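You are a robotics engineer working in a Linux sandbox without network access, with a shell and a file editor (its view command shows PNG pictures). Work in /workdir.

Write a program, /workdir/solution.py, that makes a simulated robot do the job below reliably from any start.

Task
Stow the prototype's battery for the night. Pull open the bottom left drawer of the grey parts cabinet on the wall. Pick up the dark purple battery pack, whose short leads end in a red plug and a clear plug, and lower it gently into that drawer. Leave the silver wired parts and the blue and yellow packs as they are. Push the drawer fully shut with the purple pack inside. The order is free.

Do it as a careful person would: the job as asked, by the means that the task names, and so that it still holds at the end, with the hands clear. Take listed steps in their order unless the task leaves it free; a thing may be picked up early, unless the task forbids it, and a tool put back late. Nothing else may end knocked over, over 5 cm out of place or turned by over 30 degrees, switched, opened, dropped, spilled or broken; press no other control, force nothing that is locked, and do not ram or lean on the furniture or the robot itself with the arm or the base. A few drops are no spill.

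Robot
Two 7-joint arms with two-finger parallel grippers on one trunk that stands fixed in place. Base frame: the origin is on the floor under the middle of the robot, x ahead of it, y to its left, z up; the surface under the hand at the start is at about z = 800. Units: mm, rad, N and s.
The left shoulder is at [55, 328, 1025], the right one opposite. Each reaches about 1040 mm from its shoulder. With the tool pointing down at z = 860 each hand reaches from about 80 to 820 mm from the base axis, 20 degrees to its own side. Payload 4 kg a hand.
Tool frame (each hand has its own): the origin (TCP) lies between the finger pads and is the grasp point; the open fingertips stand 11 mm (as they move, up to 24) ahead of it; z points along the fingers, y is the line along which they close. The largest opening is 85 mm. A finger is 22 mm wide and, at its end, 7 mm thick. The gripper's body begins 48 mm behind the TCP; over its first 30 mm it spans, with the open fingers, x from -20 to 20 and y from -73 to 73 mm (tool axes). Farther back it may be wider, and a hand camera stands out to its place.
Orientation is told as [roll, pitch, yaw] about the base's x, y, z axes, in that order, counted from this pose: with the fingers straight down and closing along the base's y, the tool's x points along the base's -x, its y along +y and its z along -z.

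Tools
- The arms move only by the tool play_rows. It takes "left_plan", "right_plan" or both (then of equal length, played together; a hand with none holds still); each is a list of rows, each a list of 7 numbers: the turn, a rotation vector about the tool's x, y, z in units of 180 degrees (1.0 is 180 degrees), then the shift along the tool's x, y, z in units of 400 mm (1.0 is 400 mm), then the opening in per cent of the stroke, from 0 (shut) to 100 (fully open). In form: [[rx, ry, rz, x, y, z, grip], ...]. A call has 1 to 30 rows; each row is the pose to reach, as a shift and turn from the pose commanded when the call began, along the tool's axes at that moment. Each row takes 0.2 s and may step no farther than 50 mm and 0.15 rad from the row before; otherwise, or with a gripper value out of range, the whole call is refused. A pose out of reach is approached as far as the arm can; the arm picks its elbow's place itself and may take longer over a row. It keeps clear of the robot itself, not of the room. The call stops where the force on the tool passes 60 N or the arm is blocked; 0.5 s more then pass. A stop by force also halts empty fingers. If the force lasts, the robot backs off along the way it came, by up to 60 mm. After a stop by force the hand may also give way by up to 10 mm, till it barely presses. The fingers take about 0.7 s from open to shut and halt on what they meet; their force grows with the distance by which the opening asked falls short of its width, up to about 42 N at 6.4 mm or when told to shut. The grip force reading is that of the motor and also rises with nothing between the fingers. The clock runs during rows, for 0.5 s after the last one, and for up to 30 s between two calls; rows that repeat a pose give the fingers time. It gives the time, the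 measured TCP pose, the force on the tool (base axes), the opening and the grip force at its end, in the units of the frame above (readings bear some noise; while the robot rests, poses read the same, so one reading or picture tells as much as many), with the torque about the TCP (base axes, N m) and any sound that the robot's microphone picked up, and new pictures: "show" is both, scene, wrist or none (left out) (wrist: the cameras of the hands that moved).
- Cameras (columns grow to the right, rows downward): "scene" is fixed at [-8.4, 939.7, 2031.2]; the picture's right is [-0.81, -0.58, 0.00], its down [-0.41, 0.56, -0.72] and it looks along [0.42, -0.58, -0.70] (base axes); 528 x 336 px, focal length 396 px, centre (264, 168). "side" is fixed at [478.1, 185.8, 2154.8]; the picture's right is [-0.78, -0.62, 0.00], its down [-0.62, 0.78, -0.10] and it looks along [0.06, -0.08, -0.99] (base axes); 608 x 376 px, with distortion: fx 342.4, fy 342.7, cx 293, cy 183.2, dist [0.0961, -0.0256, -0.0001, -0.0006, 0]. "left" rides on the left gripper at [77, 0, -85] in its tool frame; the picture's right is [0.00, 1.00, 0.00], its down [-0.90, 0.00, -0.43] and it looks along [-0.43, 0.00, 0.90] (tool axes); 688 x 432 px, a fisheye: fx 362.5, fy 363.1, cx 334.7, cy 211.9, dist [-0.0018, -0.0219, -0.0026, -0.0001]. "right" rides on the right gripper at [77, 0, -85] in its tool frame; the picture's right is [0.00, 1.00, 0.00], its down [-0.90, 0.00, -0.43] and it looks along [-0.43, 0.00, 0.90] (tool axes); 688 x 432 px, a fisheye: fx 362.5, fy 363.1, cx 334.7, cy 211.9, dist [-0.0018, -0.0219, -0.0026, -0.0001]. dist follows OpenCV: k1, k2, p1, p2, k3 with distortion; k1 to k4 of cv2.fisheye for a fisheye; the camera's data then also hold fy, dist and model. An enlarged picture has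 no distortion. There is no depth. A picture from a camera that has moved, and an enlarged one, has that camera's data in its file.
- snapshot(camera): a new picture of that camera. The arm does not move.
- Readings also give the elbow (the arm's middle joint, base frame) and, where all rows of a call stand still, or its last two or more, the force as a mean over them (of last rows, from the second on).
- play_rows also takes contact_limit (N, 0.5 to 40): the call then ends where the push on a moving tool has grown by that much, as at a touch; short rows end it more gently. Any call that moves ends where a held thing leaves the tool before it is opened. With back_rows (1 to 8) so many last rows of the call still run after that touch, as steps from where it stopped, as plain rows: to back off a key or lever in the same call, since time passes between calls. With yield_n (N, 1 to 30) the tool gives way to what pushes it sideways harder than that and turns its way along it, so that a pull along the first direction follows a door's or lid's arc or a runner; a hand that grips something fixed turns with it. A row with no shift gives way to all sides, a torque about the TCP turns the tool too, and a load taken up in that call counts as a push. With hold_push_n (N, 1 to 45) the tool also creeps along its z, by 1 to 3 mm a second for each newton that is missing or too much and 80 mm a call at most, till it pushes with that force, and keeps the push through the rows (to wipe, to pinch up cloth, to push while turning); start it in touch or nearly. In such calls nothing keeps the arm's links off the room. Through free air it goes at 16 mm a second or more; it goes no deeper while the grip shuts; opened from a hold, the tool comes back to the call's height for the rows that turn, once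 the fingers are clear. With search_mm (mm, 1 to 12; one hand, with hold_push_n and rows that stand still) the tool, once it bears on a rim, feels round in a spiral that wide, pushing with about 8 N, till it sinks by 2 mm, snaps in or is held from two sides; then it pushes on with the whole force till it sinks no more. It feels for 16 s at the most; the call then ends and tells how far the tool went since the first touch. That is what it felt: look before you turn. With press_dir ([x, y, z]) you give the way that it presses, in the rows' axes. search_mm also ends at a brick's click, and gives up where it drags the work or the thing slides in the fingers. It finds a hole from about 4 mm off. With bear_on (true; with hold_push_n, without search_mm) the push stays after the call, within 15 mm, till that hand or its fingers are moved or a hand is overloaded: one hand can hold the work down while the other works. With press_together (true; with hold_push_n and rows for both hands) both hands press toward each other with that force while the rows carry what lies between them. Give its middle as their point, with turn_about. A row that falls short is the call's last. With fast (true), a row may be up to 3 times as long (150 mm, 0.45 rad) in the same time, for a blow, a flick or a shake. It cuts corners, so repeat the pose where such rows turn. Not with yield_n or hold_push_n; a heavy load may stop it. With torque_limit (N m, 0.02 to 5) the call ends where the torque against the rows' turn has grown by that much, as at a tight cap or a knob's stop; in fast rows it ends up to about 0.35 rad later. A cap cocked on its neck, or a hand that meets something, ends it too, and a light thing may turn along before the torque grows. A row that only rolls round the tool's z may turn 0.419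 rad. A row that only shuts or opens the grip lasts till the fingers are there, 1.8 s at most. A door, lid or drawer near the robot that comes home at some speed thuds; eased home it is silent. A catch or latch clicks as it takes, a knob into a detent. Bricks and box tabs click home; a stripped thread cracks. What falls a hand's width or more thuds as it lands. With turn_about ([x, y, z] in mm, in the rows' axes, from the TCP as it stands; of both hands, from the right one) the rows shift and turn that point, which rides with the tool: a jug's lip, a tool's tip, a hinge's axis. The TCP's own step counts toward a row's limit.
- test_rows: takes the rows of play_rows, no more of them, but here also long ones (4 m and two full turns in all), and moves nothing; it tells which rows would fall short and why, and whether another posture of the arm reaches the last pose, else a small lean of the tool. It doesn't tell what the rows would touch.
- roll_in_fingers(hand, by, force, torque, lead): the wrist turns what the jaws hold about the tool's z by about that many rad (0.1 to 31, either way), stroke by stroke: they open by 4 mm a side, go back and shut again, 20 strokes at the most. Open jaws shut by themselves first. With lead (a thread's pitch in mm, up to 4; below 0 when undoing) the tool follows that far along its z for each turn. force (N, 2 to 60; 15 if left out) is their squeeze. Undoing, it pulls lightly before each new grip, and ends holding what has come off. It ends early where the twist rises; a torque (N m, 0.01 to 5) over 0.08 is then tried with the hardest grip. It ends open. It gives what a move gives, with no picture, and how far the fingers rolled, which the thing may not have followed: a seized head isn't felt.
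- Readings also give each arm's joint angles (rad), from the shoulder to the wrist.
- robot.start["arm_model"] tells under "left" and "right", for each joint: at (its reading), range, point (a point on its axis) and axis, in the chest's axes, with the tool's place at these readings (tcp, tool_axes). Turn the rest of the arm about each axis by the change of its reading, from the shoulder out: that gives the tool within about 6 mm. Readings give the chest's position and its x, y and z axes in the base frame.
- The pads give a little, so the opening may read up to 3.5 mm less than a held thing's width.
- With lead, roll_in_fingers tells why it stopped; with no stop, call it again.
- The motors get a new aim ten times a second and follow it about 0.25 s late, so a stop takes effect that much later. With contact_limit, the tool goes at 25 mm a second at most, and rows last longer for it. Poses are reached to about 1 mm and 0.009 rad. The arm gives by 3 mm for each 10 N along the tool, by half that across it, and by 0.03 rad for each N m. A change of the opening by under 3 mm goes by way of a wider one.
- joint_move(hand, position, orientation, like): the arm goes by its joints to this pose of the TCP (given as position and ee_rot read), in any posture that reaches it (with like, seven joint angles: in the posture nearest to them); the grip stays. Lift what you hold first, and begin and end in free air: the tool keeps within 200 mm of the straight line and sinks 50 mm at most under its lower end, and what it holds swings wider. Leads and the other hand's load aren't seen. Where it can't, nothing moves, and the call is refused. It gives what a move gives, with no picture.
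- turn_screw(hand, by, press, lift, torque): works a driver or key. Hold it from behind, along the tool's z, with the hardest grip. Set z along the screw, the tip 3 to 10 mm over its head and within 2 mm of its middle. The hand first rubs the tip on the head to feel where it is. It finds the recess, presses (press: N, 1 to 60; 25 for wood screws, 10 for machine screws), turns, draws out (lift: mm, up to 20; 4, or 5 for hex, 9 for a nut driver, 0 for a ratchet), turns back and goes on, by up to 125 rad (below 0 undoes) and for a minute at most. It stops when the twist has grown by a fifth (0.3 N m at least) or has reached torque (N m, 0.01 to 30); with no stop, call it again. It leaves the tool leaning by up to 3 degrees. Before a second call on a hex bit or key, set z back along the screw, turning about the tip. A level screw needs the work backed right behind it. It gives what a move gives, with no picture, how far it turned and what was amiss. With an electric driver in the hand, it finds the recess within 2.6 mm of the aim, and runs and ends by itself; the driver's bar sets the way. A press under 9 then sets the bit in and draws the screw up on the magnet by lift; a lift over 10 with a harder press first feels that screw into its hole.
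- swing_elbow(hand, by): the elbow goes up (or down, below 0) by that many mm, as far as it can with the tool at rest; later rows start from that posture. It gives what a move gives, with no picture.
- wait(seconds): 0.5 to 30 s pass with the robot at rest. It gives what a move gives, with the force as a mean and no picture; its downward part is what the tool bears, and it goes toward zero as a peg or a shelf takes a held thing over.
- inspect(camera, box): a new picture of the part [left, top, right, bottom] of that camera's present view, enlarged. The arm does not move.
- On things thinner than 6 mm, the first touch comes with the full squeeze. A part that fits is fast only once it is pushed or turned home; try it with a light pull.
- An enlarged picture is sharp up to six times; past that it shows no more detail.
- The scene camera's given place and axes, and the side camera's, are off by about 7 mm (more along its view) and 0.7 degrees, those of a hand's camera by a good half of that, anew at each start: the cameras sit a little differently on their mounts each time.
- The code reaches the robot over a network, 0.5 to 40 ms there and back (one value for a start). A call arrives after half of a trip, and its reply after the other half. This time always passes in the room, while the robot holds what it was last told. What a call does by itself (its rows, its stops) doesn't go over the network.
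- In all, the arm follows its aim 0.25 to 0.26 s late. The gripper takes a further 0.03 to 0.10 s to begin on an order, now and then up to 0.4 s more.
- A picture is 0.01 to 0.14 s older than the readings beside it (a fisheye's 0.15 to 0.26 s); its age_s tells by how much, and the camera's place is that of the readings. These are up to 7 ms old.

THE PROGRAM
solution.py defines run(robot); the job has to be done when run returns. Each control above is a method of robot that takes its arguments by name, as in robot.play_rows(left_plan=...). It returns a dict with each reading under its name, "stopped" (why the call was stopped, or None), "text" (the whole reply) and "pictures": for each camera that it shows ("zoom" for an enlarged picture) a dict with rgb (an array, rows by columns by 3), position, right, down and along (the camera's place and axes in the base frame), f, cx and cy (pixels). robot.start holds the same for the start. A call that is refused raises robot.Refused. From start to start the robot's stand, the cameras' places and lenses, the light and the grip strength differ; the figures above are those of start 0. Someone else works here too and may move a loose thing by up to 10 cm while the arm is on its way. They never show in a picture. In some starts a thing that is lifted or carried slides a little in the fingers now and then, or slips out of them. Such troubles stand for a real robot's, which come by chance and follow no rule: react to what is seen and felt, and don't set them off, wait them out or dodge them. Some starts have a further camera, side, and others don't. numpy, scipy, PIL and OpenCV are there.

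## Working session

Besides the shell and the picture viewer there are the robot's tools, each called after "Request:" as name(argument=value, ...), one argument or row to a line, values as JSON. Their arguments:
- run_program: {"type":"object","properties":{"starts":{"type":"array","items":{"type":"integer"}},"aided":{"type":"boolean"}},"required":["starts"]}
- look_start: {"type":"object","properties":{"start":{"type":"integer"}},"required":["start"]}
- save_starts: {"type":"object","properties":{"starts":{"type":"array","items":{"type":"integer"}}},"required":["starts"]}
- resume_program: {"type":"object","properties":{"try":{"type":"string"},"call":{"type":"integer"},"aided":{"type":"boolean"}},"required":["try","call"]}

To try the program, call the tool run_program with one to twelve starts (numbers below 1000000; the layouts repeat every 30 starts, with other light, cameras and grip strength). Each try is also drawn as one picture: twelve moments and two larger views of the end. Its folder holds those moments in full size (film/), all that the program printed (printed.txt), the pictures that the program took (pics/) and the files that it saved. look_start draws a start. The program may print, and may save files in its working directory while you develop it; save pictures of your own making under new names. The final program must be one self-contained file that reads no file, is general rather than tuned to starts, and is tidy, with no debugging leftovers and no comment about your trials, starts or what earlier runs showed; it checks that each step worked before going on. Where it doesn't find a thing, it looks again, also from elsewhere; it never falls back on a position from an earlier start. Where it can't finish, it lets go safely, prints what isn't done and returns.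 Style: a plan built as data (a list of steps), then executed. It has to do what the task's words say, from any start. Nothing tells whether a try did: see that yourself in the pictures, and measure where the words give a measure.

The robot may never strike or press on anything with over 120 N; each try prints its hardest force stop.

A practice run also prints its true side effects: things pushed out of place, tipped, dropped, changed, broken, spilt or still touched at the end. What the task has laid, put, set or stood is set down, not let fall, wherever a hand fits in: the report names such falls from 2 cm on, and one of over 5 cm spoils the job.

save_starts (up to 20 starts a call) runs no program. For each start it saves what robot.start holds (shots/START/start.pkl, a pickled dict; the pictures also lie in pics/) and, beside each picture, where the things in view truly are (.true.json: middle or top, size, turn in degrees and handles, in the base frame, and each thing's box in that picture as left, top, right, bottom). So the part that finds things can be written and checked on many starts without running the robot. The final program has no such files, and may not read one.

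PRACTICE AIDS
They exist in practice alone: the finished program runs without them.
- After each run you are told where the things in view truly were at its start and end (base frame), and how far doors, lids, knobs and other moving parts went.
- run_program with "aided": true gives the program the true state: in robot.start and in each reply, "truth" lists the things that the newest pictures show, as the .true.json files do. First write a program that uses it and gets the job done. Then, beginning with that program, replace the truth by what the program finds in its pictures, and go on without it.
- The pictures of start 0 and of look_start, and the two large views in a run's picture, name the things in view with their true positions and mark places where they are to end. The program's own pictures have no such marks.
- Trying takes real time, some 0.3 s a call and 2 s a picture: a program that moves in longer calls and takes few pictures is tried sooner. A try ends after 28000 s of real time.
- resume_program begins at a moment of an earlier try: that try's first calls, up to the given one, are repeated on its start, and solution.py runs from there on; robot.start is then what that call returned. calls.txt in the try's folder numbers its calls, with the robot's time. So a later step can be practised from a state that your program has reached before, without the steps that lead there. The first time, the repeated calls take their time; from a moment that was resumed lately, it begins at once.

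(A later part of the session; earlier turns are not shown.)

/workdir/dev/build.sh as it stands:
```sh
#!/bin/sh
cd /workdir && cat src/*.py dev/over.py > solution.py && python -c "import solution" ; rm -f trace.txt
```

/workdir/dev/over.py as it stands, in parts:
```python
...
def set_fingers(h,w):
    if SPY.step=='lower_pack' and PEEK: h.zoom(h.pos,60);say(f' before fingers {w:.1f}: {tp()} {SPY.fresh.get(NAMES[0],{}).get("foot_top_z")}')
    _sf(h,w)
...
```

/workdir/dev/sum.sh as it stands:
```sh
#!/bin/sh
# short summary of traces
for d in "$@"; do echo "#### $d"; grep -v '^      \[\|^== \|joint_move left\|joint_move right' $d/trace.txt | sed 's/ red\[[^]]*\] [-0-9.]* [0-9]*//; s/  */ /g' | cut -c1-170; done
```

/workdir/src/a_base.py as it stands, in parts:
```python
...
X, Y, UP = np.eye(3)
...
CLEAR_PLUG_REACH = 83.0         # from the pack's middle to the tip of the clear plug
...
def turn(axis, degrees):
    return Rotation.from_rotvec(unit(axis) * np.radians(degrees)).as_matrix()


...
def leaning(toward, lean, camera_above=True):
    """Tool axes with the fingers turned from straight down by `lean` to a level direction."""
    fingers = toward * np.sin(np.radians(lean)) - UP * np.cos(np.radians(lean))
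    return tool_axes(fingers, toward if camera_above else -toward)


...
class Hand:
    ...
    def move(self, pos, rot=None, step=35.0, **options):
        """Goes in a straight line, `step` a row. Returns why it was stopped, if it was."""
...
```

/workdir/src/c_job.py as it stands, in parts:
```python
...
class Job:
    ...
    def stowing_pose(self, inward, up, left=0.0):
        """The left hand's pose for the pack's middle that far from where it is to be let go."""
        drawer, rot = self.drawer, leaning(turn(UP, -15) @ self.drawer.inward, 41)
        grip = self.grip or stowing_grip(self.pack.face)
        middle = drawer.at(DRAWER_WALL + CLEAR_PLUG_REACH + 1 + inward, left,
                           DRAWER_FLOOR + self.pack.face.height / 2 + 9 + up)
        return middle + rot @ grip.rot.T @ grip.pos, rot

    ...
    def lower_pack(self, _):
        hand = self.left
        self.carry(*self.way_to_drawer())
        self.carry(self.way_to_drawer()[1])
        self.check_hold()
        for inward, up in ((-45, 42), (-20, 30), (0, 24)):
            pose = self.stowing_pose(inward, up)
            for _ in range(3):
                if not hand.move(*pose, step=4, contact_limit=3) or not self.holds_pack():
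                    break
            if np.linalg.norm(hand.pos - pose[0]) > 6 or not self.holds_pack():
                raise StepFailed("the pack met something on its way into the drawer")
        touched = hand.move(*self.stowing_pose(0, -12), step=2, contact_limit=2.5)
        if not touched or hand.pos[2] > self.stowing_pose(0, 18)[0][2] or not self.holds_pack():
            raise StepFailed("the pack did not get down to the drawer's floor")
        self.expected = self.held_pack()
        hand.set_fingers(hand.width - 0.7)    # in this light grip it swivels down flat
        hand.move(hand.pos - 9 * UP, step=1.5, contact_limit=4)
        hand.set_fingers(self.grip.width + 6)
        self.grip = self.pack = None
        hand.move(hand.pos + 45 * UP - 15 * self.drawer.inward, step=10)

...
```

Request:
run_program(
  starts=[13,14,15,16],
  aided=true,
)

```text
start 13: the program ran to its end; ended at 214 s after 111 calls; force stops 0; side effects: none; picture: runs/019_start13/film.png
truly, at the start (base frame, mm): bottom left parts cabinet drawer middle [955.0, 76.0, 1089.0], slid to 0.0 (shut 0.0, open 125.0); purple battery pack middle [619.0, 605.0, 843.0], turned -88.0 degrees; bottom left parts cabinet drawer inside top [956.0, 76.0, 1072.0], turned -90.0 degrees; parts dish middle [600.0, -295.0, 821.0], turned -90.0 degrees; bare spare frame middle [534.0, -130.0, 801.0], turned -20.0 degrees; red battery plug middle [608.0, 541.0, 846.0], turned 162.0 degrees; blue spare pack middle [620.0, 205.0, 808.0], turned 0.0 degrees
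truly, at the end (base frame, mm): bottom left parts cabinet drawer middle [955.0, 76.0, 1089.0], slid to 0.1 (shut 0.0, open 125.0); purple battery pack middle [959.0, 67.0, 1086.0], turned -25.0 degrees; bottom left parts cabinet drawer inside top [956.0, 76.0, 1072.0], turned -90.0 degrees; parts dish middle [600.0, -295.0, 821.0], turned -90.0 degrees; bare spare frame middle [534.0, -130.0, 801.0], turned -20.0 degrees; blue spare pack middle [620.0, 205.0, 808.0], turned 0.0 degrees
truly, parts that move: bottom left parts cabinet drawer slides from 0 (shut) to 125 (open) mm: 0 at the start, 0 to 124.8 on the way, 0.1 at the end; programmer start key slides from 0 (shut) to 2 (open) mm: -0 at the start, -0 to -0 on the way, -0 at the end; programmer press arm turns from 0 (shut) to 100 (open) degrees: 100 at the start, 100 to 100 on the way, 100 at the end; third third parts cabinet drawer slides from 0 (shut) to 125 (open) mm: 0 at the start, 0 to 0 on the way, 0 at the end; bottom third parts cabinet drawer slides from 0 (shut) to 125 (open) mm: 0 at the start, 0 to 0 on the way, 0 at the end; sensor tester start key slides from 0 (shut) to 2 (open) mm: -0 at the start, -0 to -0 on the way, -0 at the end; sensor tester press arm turns from 0 (shut) to 100 (open) degrees: 100 at the start, 100 to 100 on the way, 100 at the end; bottom second parts cabinet drawer slides from 0 (shut) to 125 (open) mm: 0 at the start, 0 to 0 on the way, 0 at the end
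Could not stand the pack on a clear patch: the left hand was stopped in row 18 (left hand): the held thing left the tool.
The purple pack is in the bottom left drawer, and the drawer is shut.

start 14: the program ran to its end; ended at 186 s after 104 calls; force stops 0; side effects: none; picture: runs/019_start14/film.png
truly, at the start (base frame, mm): bottom left parts cabinet drawer middle [955.0, 76.0, 1089.0], slid to 0.0 (shut 0.0, open 125.0); purple battery pack middle [619.0, 605.0, 843.0], turned -88.0 degrees; bottom left parts cabinet drawer inside top [956.0, 76.0, 1072.0], turned -90.0 degrees; parts dish middle [600.0, -295.0, 821.0], turned -90.0 degrees; bare spare frame middle [534.0, -130.0, 801.0], turned -20.0 degrees; red battery plug middle [608.0, 541.0, 846.0], turned 162.0 degrees; blue spare pack middle [620.0, 205.0, 808.0], turned 0.0 degrees
truly, at the end (base frame, mm): bottom left parts cabinet drawer middle [955.0, 76.0, 1089.0], slid to -0.0 (shut 0.0, open 125.0); purple battery pack middle [964.0, 75.0, 1086.0], turned -22.0 degrees; bottom left parts cabinet drawer inside top [957.0, 76.0, 1072.0], turned -90.0 degrees; parts dish middle [600.0, -295.0, 821.0], turned -90.0 degrees; bare spare frame middle [534.0, -130.0, 801.0], turned -20.0 degrees; blue spare pack middle [620.0, 205.0, 808.0], turned 0.0 degrees
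truly, parts that move: bottom left parts cabinet drawer slides from 0 (shut) to 125 (open) mm: 0 at the start, 0 to 124.8 on the way, -0 at the end; programmer press arm turns from 0 (shut) to 100 (open) degrees: 100 at the start, 100 to 100 on the way, 100 at the end; third third parts cabinet drawer slides from 0 (shut) to 125 (open) mm: 0 at the start, 0 to 0 on the way, 0 at the end; bottom third parts cabinet drawer slides from 0 (shut) to 125 (open) mm: 0 at the start, 0 to 0 on the way, 0 at the end; third right parts cabinet drawer slides from 0 (shut) to 125 (open) mm: 0 at the start, 0 to 0 on the way, 0 at the end; programmer start key slides from 0 (shut) to 2 (open) mm: -0 at the start, -0 to -0 on the way, -0 at the end; sensor tester start key slides from 0 (shut) to 2 (open) mm: -0 at the start, -0 to -0 on the way, -0 at the end; sensor tester press arm turns from 0 (shut) to 100 (open) degrees: 100 at the start, 100 to 100 on the way, 100 at the end
The purple pack is in the bottom left drawer, and the drawer is shut.

start 15: the program ran to its end; ended at 190 s after 105 calls; force stops 0; side effects: none; picture: runs/019_start15/film.png
truly, at the start (base frame, mm): bottom left parts cabinet drawer middle [955.0, 76.0, 1089.0], slid to 0.0 (shut 0.0, open 125.0); purple battery pack middle [619.0, 605.0, 843.0], turned -88.0 degrees; bottom left parts cabinet drawer inside top [956.0, 76.0, 1072.0], turned -90.0 degrees; parts dish middle [600.0, -295.0, 821.0], turned -90.0 degrees; bare spare frame middle [534.0, -130.0, 801.0], turned -20.0 degrees; red battery plug middle [608.0, 541.0, 846.0], turned 162.0 degrees; blue spare pack middle [620.0, 205.0, 808.0], turned 0.0 degrees
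truly, at the end (base frame, mm): bottom left parts cabinet drawer middle [955.0, 76.0, 1089.0], slid to -0.0 (shut 0.0, open 125.0); purple battery pack middle [959.0, 68.0, 1087.0], turned -25.0 degrees; bottom left parts cabinet drawer inside top [957.0, 76.0, 1072.0], turned -90.0 degrees; parts dish middle [600.0, -295.0, 821.0], turned -90.0 degrees; bare spare frame middle [534.0, -130.0, 801.0], turned -20.0 degrees; blue spare pack middle [620.0, 205.0, 808.0], turned 0.0 degrees
truly, parts that move: bottom left parts cabinet drawer slides from 0 (shut) to 125 (open) mm: 0 at the start, 0 to 124.8 on the way, -0 at the end; programmer start key slides from 0 (shut) to 2 (open) mm: -0 at the start, -0 to -0 on the way, -0 at the end; programmer press arm turns from 0 (shut) to 100 (open) degrees: 100 at the start, 100 to 100 on the way, 100 at the end; third third parts cabinet drawer slides from 0 (shut) to 125 (open) mm: 0 at the start, 0 to 0 on the way, 0 at the end; bottom third parts cabinet drawer slides from 0 (shut) to 125 (open) mm: 0 at the start, 0 to 0 on the way, 0 at the end; third right parts cabinet drawer slides from 0 (shut) to 125 (open) mm: 0 at the start, 0 to 0 on the way, 0 at the end; bottom right parts cabinet drawer slides from 0 (shut) to 125 (open) mm: 0 at the start, 0 to 0 on the way, 0 at the end; sensor tester start key slides from 0 (shut) to 2 (open) mm: -0 at the start, -0 to -0 on the way, -0 at the end
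The purple pack is in the bottom left drawer, and the drawer is shut.

start 16: the program ran to its end; ended at 191 s after 107 calls; force stops 0; side effects: none; picture: runs/019_start16/film.png
truly, at the start (base frame, mm): bottom left parts cabinet drawer middle [955.0, 76.0, 1089.0], slid to 0.0 (shut 0.0, open 125.0); purple battery pack middle [619.0, 605.0, 843.0], turned -88.0 degrees; bottom left parts cabinet drawer inside top [956.0, 76.0, 1072.0], turned -90.0 degrees; parts dish middle [600.0, -295.0, 821.0], turned -90.0 degrees; bare spare frame middle [534.0, -130.0, 801.0], turned -20.0 degrees; red battery plug middle [608.0, 541.0, 846.0], turned 162.0 degrees; blue spare pack middle [620.0, 205.0, 808.0], turned 0.0 degrees
truly, at the end (base frame, mm): bottom left parts cabinet drawer middle [955.0, 76.0, 1089.0], slid to 0.0 (shut 0.0, open 125.0); purple battery pack middle [959.0, 70.0, 1087.0], turned -24.0 degrees; bottom left parts cabinet drawer inside top [956.0, 76.0, 1072.0], turned -90.0 degrees; parts dish middle [600.0, -295.0, 821.0], turned -90.0 degrees; bare spare frame middle [534.0, -130.0, 801.0], turned -20.0 degrees; blue spare pack middle [620.0, 205.0, 808.0], turned 0.0 degrees; yellow spare pack middle [620.0, 135.0, 808.0], turned 0.0 degrees
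truly, parts that move: bottom left parts cabinet drawer slides from 0 (shut) to 125 (open) mm: 0 at the start, 0 to 124.8 on the way, 0 at the end; programmer start key slides from 0 (shut) to 2 (open) mm: -0 at the start, -0 to -0 on the way, -0 at the end; programmer press arm turns from 0 (shut) to 100 (open) degrees: 100 at the start, 100 to 100 on the way, 100 at the end; third third parts cabinet drawer slides from 0 (shut) to 125 (open) mm: 0 at the start, 0 to 0 on the way, 0 at the end; bottom third parts cabinet drawer slides from 0 (shut) to 125 (open) mm: 0 at the start, 0 to 0 on the way, 0 at the end; sensor tester start key slides from 0 (shut) to 2 (open) mm: -0 at the start, -0 to -0 on the way, -0 at the end; sensor tester press arm turns from 0 (shut) to 100 (open) degrees: 100 at the start, 100 to 100 on the way, 100 at the end; bottom second parts cabinet drawer slides from 0 (shut) to 125 (open) mm: 0 at the start, 0 to 0 on the way, 0 at the end
The purple pack is in the bottom left drawer, and the drawer is shut.
```

```bash
cd /workdir; dev/sum.sh runs/019*; grep -A22 "lower the pack" runs/019_start14/trace.txt | cut -c1-120
```

```text
#### runs/019_start13
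 drawer [ 878.9 74.9 1105.3] -1.51 0.0
 fit_pack [618. 616. 856.] -> front[617.1 606.4 842.6] -87.0 t0 m0.80 | D0.0 pur[619 605 843] -88.0 0
 last look front[616.2 605.8 842.6] -86.3 t0 m0.76 | D0.0 pur[619 605 843] -88.0 0 cle[616 676 848] -151.0 86
 [43] stopped: stopped in row 18 (left hand): the held thing left the tool; the commanded pose 
Could not stand the pack on a clear patch: the left hand was stopped in row 18 (left hand): the held thing left the tool.
 fit_pack [349.8 302.8 830. ] -> spine[366.6 306.8 813.1] -136.6 t0 m0.49 | D0.0 pur[368 306 814] -136.0 90 cle[424 352 814] -139.0 64
 drawer [ 881.5 74.9 1105.3] 0.05 124.7
 fit_pack [366.6 306.8 813.1] -> spine[368.2 307. 813.3] -136.6 t0 m0.45 | D124.8 pur[368 306 814] -136.0 90 cle[424 352 814] -139.0 64
 [69] test_rows: left hand would fall short: row 3, 4, 5, 6, 7 (row 3: joint 6, 7 at its end (1 is at the shoulder); short by 86.0 mm and 0.489 rad; another posture of th
 last look spine[368.4 306.9 813.3] -135.9 t0 m0.46 | D124.8 pur[368 306 814] -136.0 90 cle[424 352 814] -139.0 64
 held spine[ 782.6 73.8 1186.5] -14.8 t18 -> slide [-1.3 0.4 -1.5] c0.71 | D124.7 pur[ 783 73 1185] -16.0 90 cle[ 720 97 1210] -16.0 44 [1161.0, 1209.0]
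 before fingers 15.2: D124.8 pur[ 844 74 1097] -16.0 91 cle[ 781 98 1122] -16.0 44 [1073.0, 1121.0]
 before fingers 22.0: D124.8 pur[ 834 66 1087] -24.0 80 cle[ 771 100 1088] -45.0 64 [1072.0, 1102.0]
 fit_pack [ 836.9 74.8 1095.3] -> spine[ 832. 68.7 1089.2] -24.4 t0 m0.38 | D124.8 pur[ 834 67 1086] -25.0 90 cle[ 772 102 1086] -28.0 64
 [102] heard: click
The purple pack is in the bottom left drawer, and the drawer is shut.
#### runs/019_start14
 drawer [ 879.1 76. 1105.9] 0.82 0.0
 fit_pack [618. 616. 856.] -> front[620.1 606.6 842.5] -87.4 t0 m0.75 | D0.0 pur[619 605 843] -88.0 0
 last look front[619.8 606.6 842.5] -86.8 t0 m0.74 | D0.0 pur[619 605 843] -88.0 0 cle[616 676 848] -151.0 86
 drawer [ 881. 76. 1105.9] -0.05 124.2
 fit_pack [365. 340. 814.] -> spine[363.9 342.3 812.7] -133.5 t0 m0.35 | D124.8 pur[363 342 814] -133.0 90 cle[417 390 814] -134.0 64
 last look spine[363.7 341.8 812.7] -133.4 t0 m0.44 | D124.8 pur[363 342 814] -133.0 90 cle[417 390 814] -134.0 64
 held spine[ 779.5 74.8 1185.8] -15.0 t18 -> slide [ 2.5 -0.6 1.9] c0.71 | D124.7 pur[ 781 74 1186] -16.0 91 cle[ 717 98 1209] -15.0 46 [1163.0, 1209.0]
 before fingers 15.4: D124.7 pur[ 846 75 1094] -15.0 90 cle[ 782 99 1116] -15.0 47 [1072.0, 1117.0]
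 before fingers 22.0: D124.8 pur[ 840 75 1086] -22.0 90 cle[ 776 108 1086] -22.0 64 [1072.0, 1100.0]
 fit_pack [ 836.8 76.1 1095.9] -> spine[ 840.9 76.5 1085.7] 158.5 t0 m0.26 | D124.8 pur[ 840 75 1086] -22.0 89 cle[ 776 107 1086] -23.0 64
 [95] heard: click
The purple pack is in the bottom left drawer, and the drawer is shut.
#### runs/019_start15
 drawer [ 879.3 74.7 1105. ] 1.40 0.0
 fit_pack [614. 612. 856.] -> front[618.6 601.9 842.9] -87.0 t0 m0.85 | D0.0 pur[619 605 843] -88.0 0
 last look front[617.7 602.2 842.9] -87.1 t0 m0.83 | D0.0 pur[619 605 843] -88.0 0 cle[616 676 848] -151.0 86
 drawer [ 880.7 74.8 1105. ] -0.23 124.8
 fit_pack [340. 285. 814.] -> spine[338.8 286.1 814. ] -125.4 t0 m0.45 | D124.8 pur[340 286 814] -125.0 90 cle[386 341 815] -126.0 64
 last look spine[339.4 286.5 814. ] -125.0 t0 m0.43 | D124.8 pur[340 286 814] -125.0 90 cle[386 341 815] -126.0 64
 held spine[ 780.9 75.2 1186.6] -15.0 t18 -> slide [ 0.6 -0.2 -0.2] c0.67 | D124.7 pur[ 781 74 1186] -16.0 91 cle[ 718 99 1208] -15.0 47 [1163.0, 1209.0]
 before fingers 15.4: D124.8 pur[ 844 74 1097] -16.0 91 cle[ 781 99 1119] -15.0 46 [1074.0, 1120.0]
 before fingers 22.0: D124.8 pur[ 835 69 1087] -24.0 79 cle[ 772 103 1088] -45.0 64 [1072.0, 1102.0]
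 fit_pack [ 836. 74.9 1095. ] -> spine[ 832.5 62.8 1087.4] -24.1 t0 m0.41 | D124.7 pur[ 835 68 1087] -25.0 78 cle[ 772 103 1089] -48.0 63
 [96] heard: click
The purple pack is in the bottom left drawer, and the drawer is shut.
#### runs/019_start16
 drawer [ 879.4 75.5 1104.5] 0.70 0.0
 fit_pack [618. 616. 856.] -> front[618.3 606.9 841.8] -87.2 t0 m0.78 | D0.0 pur[619 605 843] -88.0 0
 last look front[618.5 606.9 841.8] -87.1 t0 m0.79 | D0.0 pur[619 605 843] -88.0 0 cle[616 676 848] -151.0 86
 drawer [ 880.9 75.6 1104.5] 0.00 124.7
 fit_pack [350. 285. 814.] -> spine[351.3 286.2 813.3] -126.2 t0 m0.39 | D124.8 pur[351 285 814] -125.0 90 cle[397 340 814] -126.0 64
 last look spine[351.6 286.3 813.3] -125.4 t0 m0.31 | D124.8 pur[351 285 814] -125.0 90 cle[397 340 814] -126.0 64
 held spine[ 779.9 77.3 1184. ] -14.4 t19 -> slide [ 2.3 -0.6 1.4] c0.63 | D124.7 pur[ 783 75 1184] -16.0 90 cle[ 719 100 1206] -15.0 47 [1161.0, 1207.0]
 before fingers 15.4: D124.8 pur[ 846 75 1097] -16.0 91 cle[ 782 99 1119] -15.0 47 [1074.0, 1120.0]
 before fingers 22.0: D124.8 pur[ 835 70 1087] -25.0 72 cle[ 772 105 1090] -57.0 64 [1072.0, 1103.0]
 fit_pack [ 836.2 75.6 1094.5] -> spine[ 833.5 69.6 1085.4] -22.9 t0 m0.27 | D124.8 pur[ 835 71 1087] -24.0 76 cle[ 772 105 1089] -50.0 64
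 [98] heard: click
The purple pack is in the bottom left drawer, and the drawer is shut.
== [70] 119.2s lower the pack into the drawer
      [72] l [ 520.2  258.3 1220.6] w16.1 F[ 0.9 -0.1 -0.7] q[-1.1 -0.2 -0.9  1.6 -0.5  1.   0.6] el1436.9 
      [73] l [ 765.7   78.  1214.8] w16.1 F[ 0.3 -0.2  0.6] q[ 0.1  0.7 -0.9  0.7  0.8  1.2 -0.4] el1346.0 
 held spine[ 779.5   74.8 1185.8] -15.0 t18 -> slide [ 2.5 -0.6  1.9] c0.71 | D124.7 pur[ 781   74 1186] -16.0 91 cle[ 7
      [75] l [ 785.9   80.8 1167.8] w16.1 F[ 0.1 -0.5 -0.8] q[ 0.1  0.8 -0.8  0.8  0.8  1.1 -0.4] el1338.1 
      [76] l [ 810.2   78.3 1156.5] w16.1 F[-1.  -0.7 -0.7] q[ 0.1  0.8 -0.8  0.7  0.8  1.1 -0.4] el1314.6 
      [77] l [ 829.3   80.1 1149.8] w16.1 F[-0.3  0.1 -0.6] q[ 0.1  0.9 -0.8  0.6  0.8  1.1 -0.3] el1299.7 
      [78] l [ 830.2   79.3 1122.7] w16.1 F[ 0.6 -0.5 -0.3] q[ 0.1  0.9 -0.8  0.7  0.8  1.1 -0.4] el1300.7 STOP
 before fingers 15.4: D124.7 pur[ 846   75 1094] -15.0 90 cle[ 782   99 1116] -15.0 47 red[ 898   51 1075] -90.0 87 [107
      [80] l [ 830.6   78.1 1122.4] w16.4 F[-0.9 -0.8  0.8] q[ 0.1  0.9 -0.8  0.7  0.8  1.1 -0.4] el1296.6 
      [81] l [ 830.4   78.5 1122.2] w16.4 F[ 1.4 -0.1  1.4] q[ 0.1  0.9 -0.8  0.7  0.8  1.1 -0.3] el1297.4 STOP
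 before fingers 22.0: D124.8 pur[ 840   75 1086] -22.0 90 cle[ 776  108 1086] -22.0 64 red[ 896   49 1095] 178.0 108 [10
      [83] l [ 830.1   78.6 1122.2] w22.4 F[-0.2  0.4 -0.7] q[ 0.1  0.9 -0.8  0.7  0.8  1.1 -0.4] el1297.4 
      [84] l [ 814.1   77.9 1167.9] w22.4 F[-0.5 -0.2  0.1] q[ 0.1  0.8 -0.8  0.6  0.8  1.2 -0.3] el1310.3 
== [84] 146.3s see that the pack lies inside
      [85] l [ 772.3   42.5 1213.4] w85.3 F[ 0.3 -0.5  0.5] q[ 0.4  0.8 -0.6  0.4  0.9  1.4 -0.6] el1316.7 
      [87] l [ 773.3   87.8 1211.8] w85.3 F[ 0.6 -0.2 -0.9] q[ 0.3  0.7 -0.7  0.6  0.9  1.3 -0.6] el1339.2 
      [89] l [ 772.9  132.7 1215. ] w85.3 F[-0.5 -0.3 -0.5] q[ 0.1  0.7 -0.7  0.7  0.9  1.3 -0.6] el1351.0 
 fit_pack [ 836.8   76.1 1095.9] -> spine[ 840.9   76.5 1085.7] 158.5 t0 m0.26 | D124.8 pur[ 840   75 1086] -22.0 89 cle
      [91] l [ 535.8  257.8 1217.4] w85.3 F[ 0.8  0.6 -0.2] q[-0.7 -0.1 -0.8  1.6  0.1  0.9 -0.2] el1444.2 
== [91] 156.2s take the left hand clear
      [93] l [ 373.2  334.4 1127.4] w85.3 F[ 0.2 -0.8  0.1] q[-1.9 -0.5 -1.3  1.6 -0.4  1.7 -2.5] el1398.8 
== [93] 163.2s push the drawer shut
```

```bash
cd /workdir && python - <<'E'
p='src/c_job.py';s=open(p).read()
s=s.replace('leaning(turn(UP, -15) @ self.drawer.inward, 41)','leaning(turn(UP, -20) @ self.drawer.inward, 41)')
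s=s.replace('DRAWER_WALL + CLEAR_PLUG_REACH + 1 + inward, left,','DRAWER_WALL + CLEAR_PLUG_REACH - 1 + inward, left - 2,')
s=s.replace('''        hand.set_fingers(hand.width - 0.7)    # in this light grip it swivels down flat
        hand.move(hand.pos - 9 * UP, step=1.5, contact_limit=4)
''','''        hand.set_fingers(hand.width - 3.3)    # in this lighter grip it swivels down flat
        hand.move(hand.pos - 10 * UP, step=1.5, contact_limit=8)
''')
open(p,'w').write(s)
E
dev/build.sh
```

```text
(no output)
```

Request:
run_program(
  starts=[17,18,19,20],
  aided=true,
)

```text
start 17: the program ran to its end; ended at 193 s after 105 calls; force stops 0; side effects: none; picture: runs/020_start17/film.png
truly, at the start (base frame, mm): bottom left parts cabinet drawer middle [955.0, 76.0, 1089.0], slid to 0.0 (shut 0.0, open 125.0); purple battery pack middle [619.0, 605.0, 843.0], turned -88.0 degrees; bottom left parts cabinet drawer inside top [956.0, 76.0, 1072.0], turned -90.0 degrees; parts dish middle [600.0, -295.0, 821.0], turned -90.0 degrees; bare spare frame middle [534.0, -130.0, 801.0], turned -20.0 degrees; red battery plug middle [608.0, 541.0, 846.0], turned 162.0 degrees; blue spare pack middle [620.0, 205.0, 808.0], turned 0.0 degrees
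truly, at the end (base frame, mm): bottom left parts cabinet drawer middle [955.0, 76.0, 1089.0], slid to 0.0 (shut 0.0, open 125.0); purple battery pack middle [963.0, 73.0, 1086.0], turned -26.0 degrees; bottom left parts cabinet drawer inside top [956.0, 76.0, 1072.0], turned -90.0 degrees; parts dish middle [600.0, -295.0, 821.0], turned -90.0 degrees; bare spare frame middle [534.0, -130.0, 801.0], turned -20.0 degrees; blue spare pack middle [620.0, 205.0, 808.0], turned 0.0 degrees
truly, parts that move: bottom left parts cabinet drawer slides from 0 (shut) to 125 (open) mm: 0 at the start, 0 to 124.8 on the way, 0 at the end; programmer start key slides from 0 (shut) to 2 (open) mm: -0 at the start, -0 to -0 on the way, -0 at the end; programmer press arm turns from 0 (shut) to 100 (open) degrees: 100 at the start, 100 to 100 on the way, 100 at the end; third third parts cabinet drawer slides from 0 (shut) to 125 (open) mm: 0 at the start, 0 to 0 on the way, 0 at the end; bottom third parts cabinet drawer slides from 0 (shut) to 125 (open) mm: 0 at the start, 0 to 0 on the way, 0 at the end; sensor tester start key slides from 0 (shut) to 2 (open) mm: -0 at the start, -0 to -0 on the way, -0 at the end; sensor tester press arm turns from 0 (shut) to 100 (open) degrees: 100 at the start, 100 to 100 on the way, 100 at the end; bottom second parts cabinet drawer slides from 0 (shut) to 125 (open) mm: 0 at the start, 0 to 0 on the way, 0 at the end
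The purple pack is in the bottom left drawer, and the drawer is shut.

start 18: the program ran to its end; ended at 190 s after 104 calls; force stops 0; side effects: none; picture: runs/020_start18/film.png
truly, at the start (base frame, mm): bottom left parts cabinet drawer middle [955.0, 76.0, 1089.0], slid to 0.0 (shut 0.0, open 125.0); purple battery pack middle [619.0, 605.0, 843.0], turned -88.0 degrees; parts dish middle [600.0, -295.0, 821.0], turned -90.0 degrees; bare spare frame middle [534.0, -130.0, 801.0], turned -20.0 degrees; red battery plug middle [608.0, 541.0, 846.0], turned 162.0 degrees; blue spare pack middle [620.0, 205.0, 808.0], turned 0.0 degrees
truly, at the end (base frame, mm): bottom left parts cabinet drawer middle [955.0, 76.0, 1089.0], slid to 0.2 (shut 0.0, open 125.0); purple battery pack middle [962.0, 65.0, 1083.0], turned -36.0 degrees; bottom left parts cabinet drawer inside top [956.0, 76.0, 1072.0], turned -90.0 degrees; parts dish middle [600.0, -295.0, 821.0], turned -90.0 degrees; bare spare frame middle [534.0, -130.0, 801.0], turned -20.0 degrees; blue spare pack middle [620.0, 205.0, 808.0], turned 0.0 degrees
truly, parts that move: bottom left parts cabinet drawer slides from 0 (shut) to 125 (open) mm: 0 at the start, 0 to 124.8 on the way, 0.2 at the end; programmer start key slides from 0 (shut) to 2 (open) mm: -0 at the start, -0 to -0 on the way, -0 at the end; programmer press arm turns from 0 (shut) to 100 (open) degrees: 100 at the start, 100 to 100 on the way, 100 at the end; third third parts cabinet drawer slides from 0 (shut) to 125 (open) mm: 0 at the start, 0 to 0 on the way, 0 at the end; bottom third parts cabinet drawer slides from 0 (shut) to 125 (open) mm: 0 at the start, 0 to 0 on the way, 0 at the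 end; third right parts cabinet drawer slides from 0 (shut) to 125 (open) mm: 0 at the start, 0 to 0 on the way, 0 at the end; sensor tester start key slides from 0 (shut) to 2 (open) mm: -0 at the start, -0 to -0 on the way, -0 at the end; sensor tester press arm turns from 0 (shut) to 100 (open) degrees: 100 at the start, 100 to 100 on the way, 100 at the end
The purple pack is in the bottom left drawer, and the drawer is shut.

start 19: the program ran to its end; ended at 494 s after 302 calls; force stops 0; side effects: none; picture: runs/020_start19/film.png
truly, at the start (base frame, mm): bottom left parts cabinet drawer middle [955.0, 76.0, 1089.0], slid to 0.0 (shut 0.0, open 125.0); purple battery pack middle [619.0, 605.0, 843.0], turned -88.0 degrees; bottom left parts cabinet drawer inside top [956.0, 76.0, 1072.0], turned -90.0 degrees; parts dish middle [600.0, -295.0, 821.0], turned -90.0 degrees; bare spare frame middle [534.0, -130.0, 801.0], turned -20.0 degrees; red battery plug middle [608.0, 541.0, 846.0], turned 162.0 degrees; blue spare pack middle [620.0, 205.0, 808.0], turned 0.0 degrees
truly, at the end (base frame, mm): bottom left parts cabinet drawer middle [955.0, 76.0, 1089.0], slid to 0.0 (shut 0.0, open 125.0); purple battery pack middle [959.0, 66.0, 1087.0], turned -23.0 degrees; bottom left parts cabinet drawer inside top [956.0, 76.0, 1072.0], turned -90.0 degrees; parts dish middle [600.0, -295.0, 821.0], turned -90.0 degrees; bare spare frame middle [534.0, -130.0, 801.0], turned -20.0 degrees; blue spare pack middle [620.0, 205.0, 808.0], turned 0.0 degrees
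truly, parts that move: bottom left parts cabinet drawer slides from 0 (shut) to 125 (open) mm: 0 at the start, 0 to 124.8 on the way, 0 at the end; programmer start key slides from 0 (shut) to 2 (open) mm: -0 at the start, -0 to -0 on the way, -0 at the end; programmer press arm turns from 0 (shut) to 100 (open) degrees: 100 at the start, 100 to 100 on the way, 100 at the end; third third parts cabinet drawer slides from 0 (shut) to 125 (open) mm: 0 at the start, 0 to 0 on the way, 0 at the end; bottom third parts cabinet drawer slides from 0 (shut) to 125 (open) mm: 0 at the start, 0 to 0 on the way, 0 at the end; third right parts cabinet drawer slides from 0 (shut) to 125 (open) mm: 0 at the start, 0 to 0 on the way, 0 at the end; sensor tester start key slides from 0 (shut) to 2 (open) mm: -0 at the start, -0 to -0 on the way, -0 at the end; sensor tester press arm turns from 0 (shut) to 100 (open) degrees: 100 at the start, 100 to 100 on the way, 100 at the end
Could not lower the pack into the drawer: the pack met something on its way into the drawer.
Could not free the left hand: the left hand was stopped in row 18 (left hand): the held thing left the tool.
Could not pick the pack up: the pack is no longer where it was seen.
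Could not pick the pack up: the left hand was stopped in row 8 (left hand): the held thing left the tool.
Could not lower the pack into the drawer: the left hand was stopped in row 17 (left hand): the held thing left the tool.
Could not pick the pack up: the pack is no longer where it was seen.
The purple pack is in the bottom left drawer, and the drawer is shut.

start 20: the program ran to its end; ended at 188 s after 104 calls; force stops 0; side effects: none; picture: runs/020_start20/film.png
truly, at the start (base frame, mm): bottom left parts cabinet drawer middle [955.0, 76.0, 1089.0], slid to 0.0 (shut 0.0, open 125.0); purple battery pack middle [619.0, 605.0, 843.0], turned -88.0 degrees; bottom left parts cabinet drawer inside top [956.0, 76.0, 1072.0], turned -90.0 degrees; parts dish middle [600.0, -295.0, 821.0], turned -90.0 degrees; bare spare frame middle [534.0, -130.0, 801.0], turned -20.0 degrees; red battery plug middle [608.0, 541.0, 846.0], turned 162.0 degrees; blue spare pack middle [620.0, 205.0, 808.0], turned 0.0 degrees
truly, at the end (base frame, mm): bottom left parts cabinet drawer middle [955.0, 76.0, 1089.0], slid to 0.0 (shut 0.0, open 125.0); purple battery pack middle [962.0, 73.0, 1086.0], turned -25.0 degrees; bottom left parts cabinet drawer inside top [956.0, 76.0, 1072.0], turned -90.0 degrees; parts dish middle [600.0, -295.0, 821.0], turned -90.0 degrees; bare spare frame middle [534.0, -130.0, 801.0], turned -20.0 degrees; blue spare pack middle [620.0, 205.0, 808.0], turned 0.0 degrees
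truly, parts that move: bottom left parts cabinet drawer slides from 0 (shut) to 125 (open) mm: 0 at the start, 0 to 124.8 on the way, 0 at the end; programmer press arm turns from 0 (shut) to 100 (open) degrees: 100 at the start, 100 to 100 on the way, 100 at the end; third third parts cabinet drawer slides from 0 (shut) to 125 (open) mm: 0 at the start, 0 to 0 on the way, 0 at the end; bottom third parts cabinet drawer slides from 0 (shut) to 125 (open) mm: 0 at the start, 0 to 0 on the way, 0 at the end; third right parts cabinet drawer slides from 0 (shut) to 125 (open) mm: 0 at the start, 0 to 0 on the way, 0 at the end; programmer start key slides from 0 (shut) to 2 (open) mm: -0 at the start, -0 to -0 on the way, -0 at the end; sensor tester start key slides from 0 (shut) to 2 (open) mm: -0 at the start, -0 to -0 on the way, -0 at the end; sensor tester press arm turns from 0 (shut) to 100 (open) degrees: 100 at the start, 100 to 100 on the way, 100 at the end
The purple pack is in the bottom left drawer, and the drawer is shut.
```

```bash
cd /workdir && for s in 17 18 20; do grep -A16 "lower the pack" runs/020_start$s/trace.txt | grep "before\|STOP\|w1[0-9]" | tail -n 6| cut -c1-110 | sed 's/ q\[.*\] el[0-9.]*//'; grep fit_pack runs/020_start$s/trace.txt | tail -1 | cut -c1-150; done; dev/sum.sh runs/020_start19
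```

```text
      [77] l [ 827.4   80.1 1149.7] w15.8 F[-1.1  0.3 -0.6] 
      [78] l [ 826.8   79.9 1128.2] w15.8 F[-0.2 -0.2  0.9] STO
 before fingers 12.5: D124.7 pur[ 843   74 1096] -21.0 91 cle[ 782  104 1118] -20.0 47 red[ 897   47 1075] 48.
      [80] l [ 826.9   79.9 1128.6] w15.8 F[0.8 1.  1.6] 
      [81] l [ 828.6   79.6 1124.3] w15.8 F[-0.6 -0.5  6. ] 
 before fingers 22.0: D124.7 pur[ 846   74 1093] -20.0 90 cle[ 783  103 1110] -20.0 50 red[ 898   44 1076] 35.
 fit_pack [ 835.9   74.6 1094.4] -> spine[ 839.6   74.9 1087.2] -25.7 t0 m0.42 | D124.8 pur[ 839   73 1086] -26.0 89 cle[ 777  109 1086] -28.0 64 red[
      [77] l [ 827.2   78.6 1149.7] w16.2 F[-0.6 -0.1 -0.3] 
      [78] l [ 826.8   79.2 1126.8] w16.2 F[ 0.5 -0.2  0.8] STO
 before fingers 12.9: D124.7 pur[ 842   73 1096] -21.0 90 cle[ 781  103 1119] -20.0 46 red[ 897   48 1075] 47.
      [80] l [ 826.9   79.2 1127.1] w16.2 F[-0.8  0.6  1.1] 
      [81] l [ 826.6   78.3 1123.4] w16.2 F[-0.6  1.7  7.3] 
 before fingers 22.0: D124.6 pur[ 842   73 1093] -20.0 90 cle[ 780  102 1113] -20.0 49 red[ 897   47 1075] 49.
 fit_pack [ 836.1   75.5 1095.4] -> front[ 836.1   61.5 1083.2] -34.2 t0 m0.35 | D124.7 pur[ 837   65 1083] -35.0 14 cle[ 778  105 1088] -97.0 81 red[
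      [77] l [ 828.    79.2 1150.9] w16.3 F[-0.7 -0.3 -1.1] 
      [78] l [ 827.5   78.6 1126.8] w16.3 F[-0.2  0.8  1.1] STO
 before fingers 13.0: D124.8 pur[ 842   73 1096] -20.0 90 cle[ 781  102 1120] -20.0 46 red[ 896   49 1075] 51.
      [80] l [ 826.7   78.  1126.9] w16.3 F[-0.6  0.   0.5] 
      [81] l [ 827.4   79.5 1122.5] w16.3 F[-1.4  1.1  5.3] 
 before fingers 22.0: D124.6 pur[ 843   74 1093] -20.0 90 cle[ 780  104 1111] -20.0 50 red[ 897   47 1076] 45.
 fit_pack [ 836.4   75.8 1095.5] -> spine[ 837.3   70.2 1087.4] -25.1 t0 m0.39 | D124.8 pur[ 837   73 1086] -25.0 90 cle[ 775  109 1086] -25.0 64 red[
#### runs/020_start19
 drawer [ 877.5 74.3 1106.1] 1.12 0.0
 fit_pack [618. 612. 856.] -> front[621. 603.9 844.2] -87.1 t0 m0.84 | D0.0 pur[619 605 843] -88.0 0
 last look front[619.6 602.3 844.2] -86.7 t0 m0.85 | D0.0 pur[619 605 843] -88.0 0 cle[616 676 848] -151.0 86
 drawer [ 880.8 74.4 1106.1] 0.00 124.7
 fit_pack [345. 290. 814.] -> spine[341.9 288.3 813.9] -126.9 t0 m0.44 | D124.8 pur[342 290 814] -127.0 90 cle[389 343 814] -128.0 64
 last look spine[341.9 289.2 813.9] -126.8 t0 m0.42 | D124.8 pur[342 290 814] -127.0 90 cle[389 343 814] -128.0 64
 held spine[ 778.1 73.4 1185.2] -19.7 t18 -> slide [ 2.3 -0.8 -1. ] c0.74 | D124.7 pur[ 778 73 1184] -20.0 90 cle[ 717 101 1208] -20.0 44 [1160.0, 1208.0]
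 [77] left hand out of reach, approached as far as the arm can: row 2 (row 2: joint 1 at its end (1 is at the shoulder); short by 4.0 mm and 0.0 rad)
Could not lower the pack into the drawer: the pack met something on its way into the drawer.
 [78] left hand out of reach, approached as far as the arm can: row 3 (row 3: joint 1 at its end (1 is at the shoulder); short by 10.0 mm and 0.0 rad)
 [81] stopped: stopped in row 18 (left hand): the held thing left the tool; the commanded pose 
 [81] heard: thud
Could not free the left hand: the left hand was stopped in row 18 (left hand): the held thing left the tool.
 fit_pack [358.5 283.1 830. ] -> back[420.5 369.2 801.6] 150.6 t0 m0.89 | D124.6 pur[419 368 810] 148.0 171 cle[479 330 805] -149.0 97
 fit_pack [420.5 369.2 801.6] -> back[418.5 366.1 805.9] 147.6 t0 m1.04 | D124.6 pur[419 368 810] 148.0 171 cle[479 330 805] -149.0 97
 [99] test_rows: left hand would fall short: row 2, 3, 4, 5 (row 2: joint 3, 4 at its end (1 is at the shoulder); short by 16.0 mm and 0.593 rad; another posture of the a
 last look back[420.4 366.2 805.9] 148.3 t0 m1.08 | D124.6 pur[419 368 810] 148.0 171 cle[479 330 805] -149.0 97
 fit_pack [345. 290. 814.] -> spine[343. 291.1 813.4] 136.7 t0 m0.43 | D124.6 pur[342 291 814] 137.0 90 cle[389 238 814] 136.0 64
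 last look spine[343.2 291.1 813.4] 136.7 t0 m0.11 | D124.5 pur[342 291 814] 137.0 90 cle[389 238 814] 136.0 64
Could not pick the pack up: the pack is no longer where it was seen.
 fit_pack [343. 291.1 813.4] -> spine[342.8 291. 813.9] 136.8 t0 m0.43 | D124.5 pur[342 291 814] 137.0 90 cle[389 238 814] 136.0 64
 fit_pack [342.8 291. 813.9] -> spine[342.9 291.2 813.8] 136.9 t0 m0.43 | D124.5 pur[342 291 814] 137.0 90 cle[389 238 814] 136.0 64
 last look spine[343.4 291.1 813.8] 136.8 t0 m0.12 | D124.5 pur[342 291 814] 137.0 90 cle[389 238 814] 136.0 64
 [148] stopped: stopped in row 8 (left hand): the held thing left the tool; the commanded pose i
Could not pick the pack up: the left hand was stopped in row 8 (left hand): the held thing left the tool.
 fit_pack [343.9 290.6 830. ] -> spine[357.4 291.4 813.8] 134.4 t0 m0.43 | D124.6 pur[356 291 814] 134.0 90 cle[402 236 814] 133.0 64
 fit_pack [357.4 291.4 813.8] -> spine[357.3 291.4 813.6] 134.4 t0 m0.44 | D124.6 pur[356 291 814] 134.0 90 cle[402 236 814] 133.0 64
 last look spine[358. 291.5 813.6] 134.3 t0 m0.13 | D124.6 pur[356 291 814] 134.0 90 cle[402 236 814] 133.0 64
 [174] stopped: stopped in row 17 (left hand): the held thing left the tool; the commanded pose 
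 [174] heard: thud, thud
Could not lower the pack into the drawer: the left hand was stopped in row 17 (left hand): the held thing left the tool.
 fit_pack [ 836.1 74.4 1096.1] -> None m0.00 | D124.6 pur[372 215 810] -132.0 171
 [186] heard: click
 fit_pack [374. 212. 816.] -> back[373.3 212.5 806.5] -132.4 t0 m1.04 | D0.0 pur[372 215 810] -132.0 171 cle[420 268 805] -69.0 97
 last look back[373.5 214.9 806.5] -132.9 t0 m1.08 | D0.0 pur[372 215 810] -132.0 171 cle[420 268 805] -69.0 97
 drawer [ 880.9 74.4 1106.1] 0.00 124.7
 fit_pack [345. 290. 814.] -> spine[346.5 293.3 813. ] 123.3 t0 m0.46 | D124.7 pur[345 293 814] 123.0 90 cle[379 230 814] 121.0 64
 last look spine[346.3 293.1 813. ] 122.7 t0 m0.05 | D124.8 pur[345 293 814] 123.0 90 cle[379 230 814] 121.0 64
Could not pick the pack up: the pack is no longer where it was seen.
 fit_pack [346.5 293.3 813. ] -> spine[346.5 293.3 814.5] 123.4 t0 m0.47 | D124.7 pur[345 293 814] 123.0 90 cle[379 230 814] 121.0 64
 fit_pack [346.5 293.3 814.5] -> spine[346.6 293.2 814.2] 123.5 t0 m0.47 | D124.8 pur[345 293 814] 123.0 90 cle[379 230 814] 121.0 64
 last look spine[346.9 292.3 814.2] 122.7 t0 m0.05 | D124.8 pur[345 293 814] 123.0 90 cle[379 230 814] 121.0 64
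 held spine[ 777.4 71. 1186.6] -20.1 t18 -> slide [ 3.7 -1.4 -2.6] c0.75 | D124.8 pur[ 779 70 1185] -20.0 90 cle[ 718 98 1209] -21.0 44 [1161.0, 1209.0]
 before fingers 12.6: D124.8 pur[ 843 72 1098] -20.0 90 cle[ 782 100 1123] -20.0 44 [1074.0, 1122.0]
 before fingers 22.0: D124.7 pur[ 843 72 1094] -20.0 91 cle[ 780 101 1111] -20.0 50 [1073.0, 1115.0]
 fit_pack [ 836.2 74.4 1096.1] -> spine[ 835.8 61.8 1087.8] -19.7 t0 m0.37 | D124.8 pur[ 836 67 1087] -21.0 75 cle[ 771 97 1089] -51.0 64
 [293] heard: click
The purple pack is in the bottom left drawer, and the drawer is shut.
```

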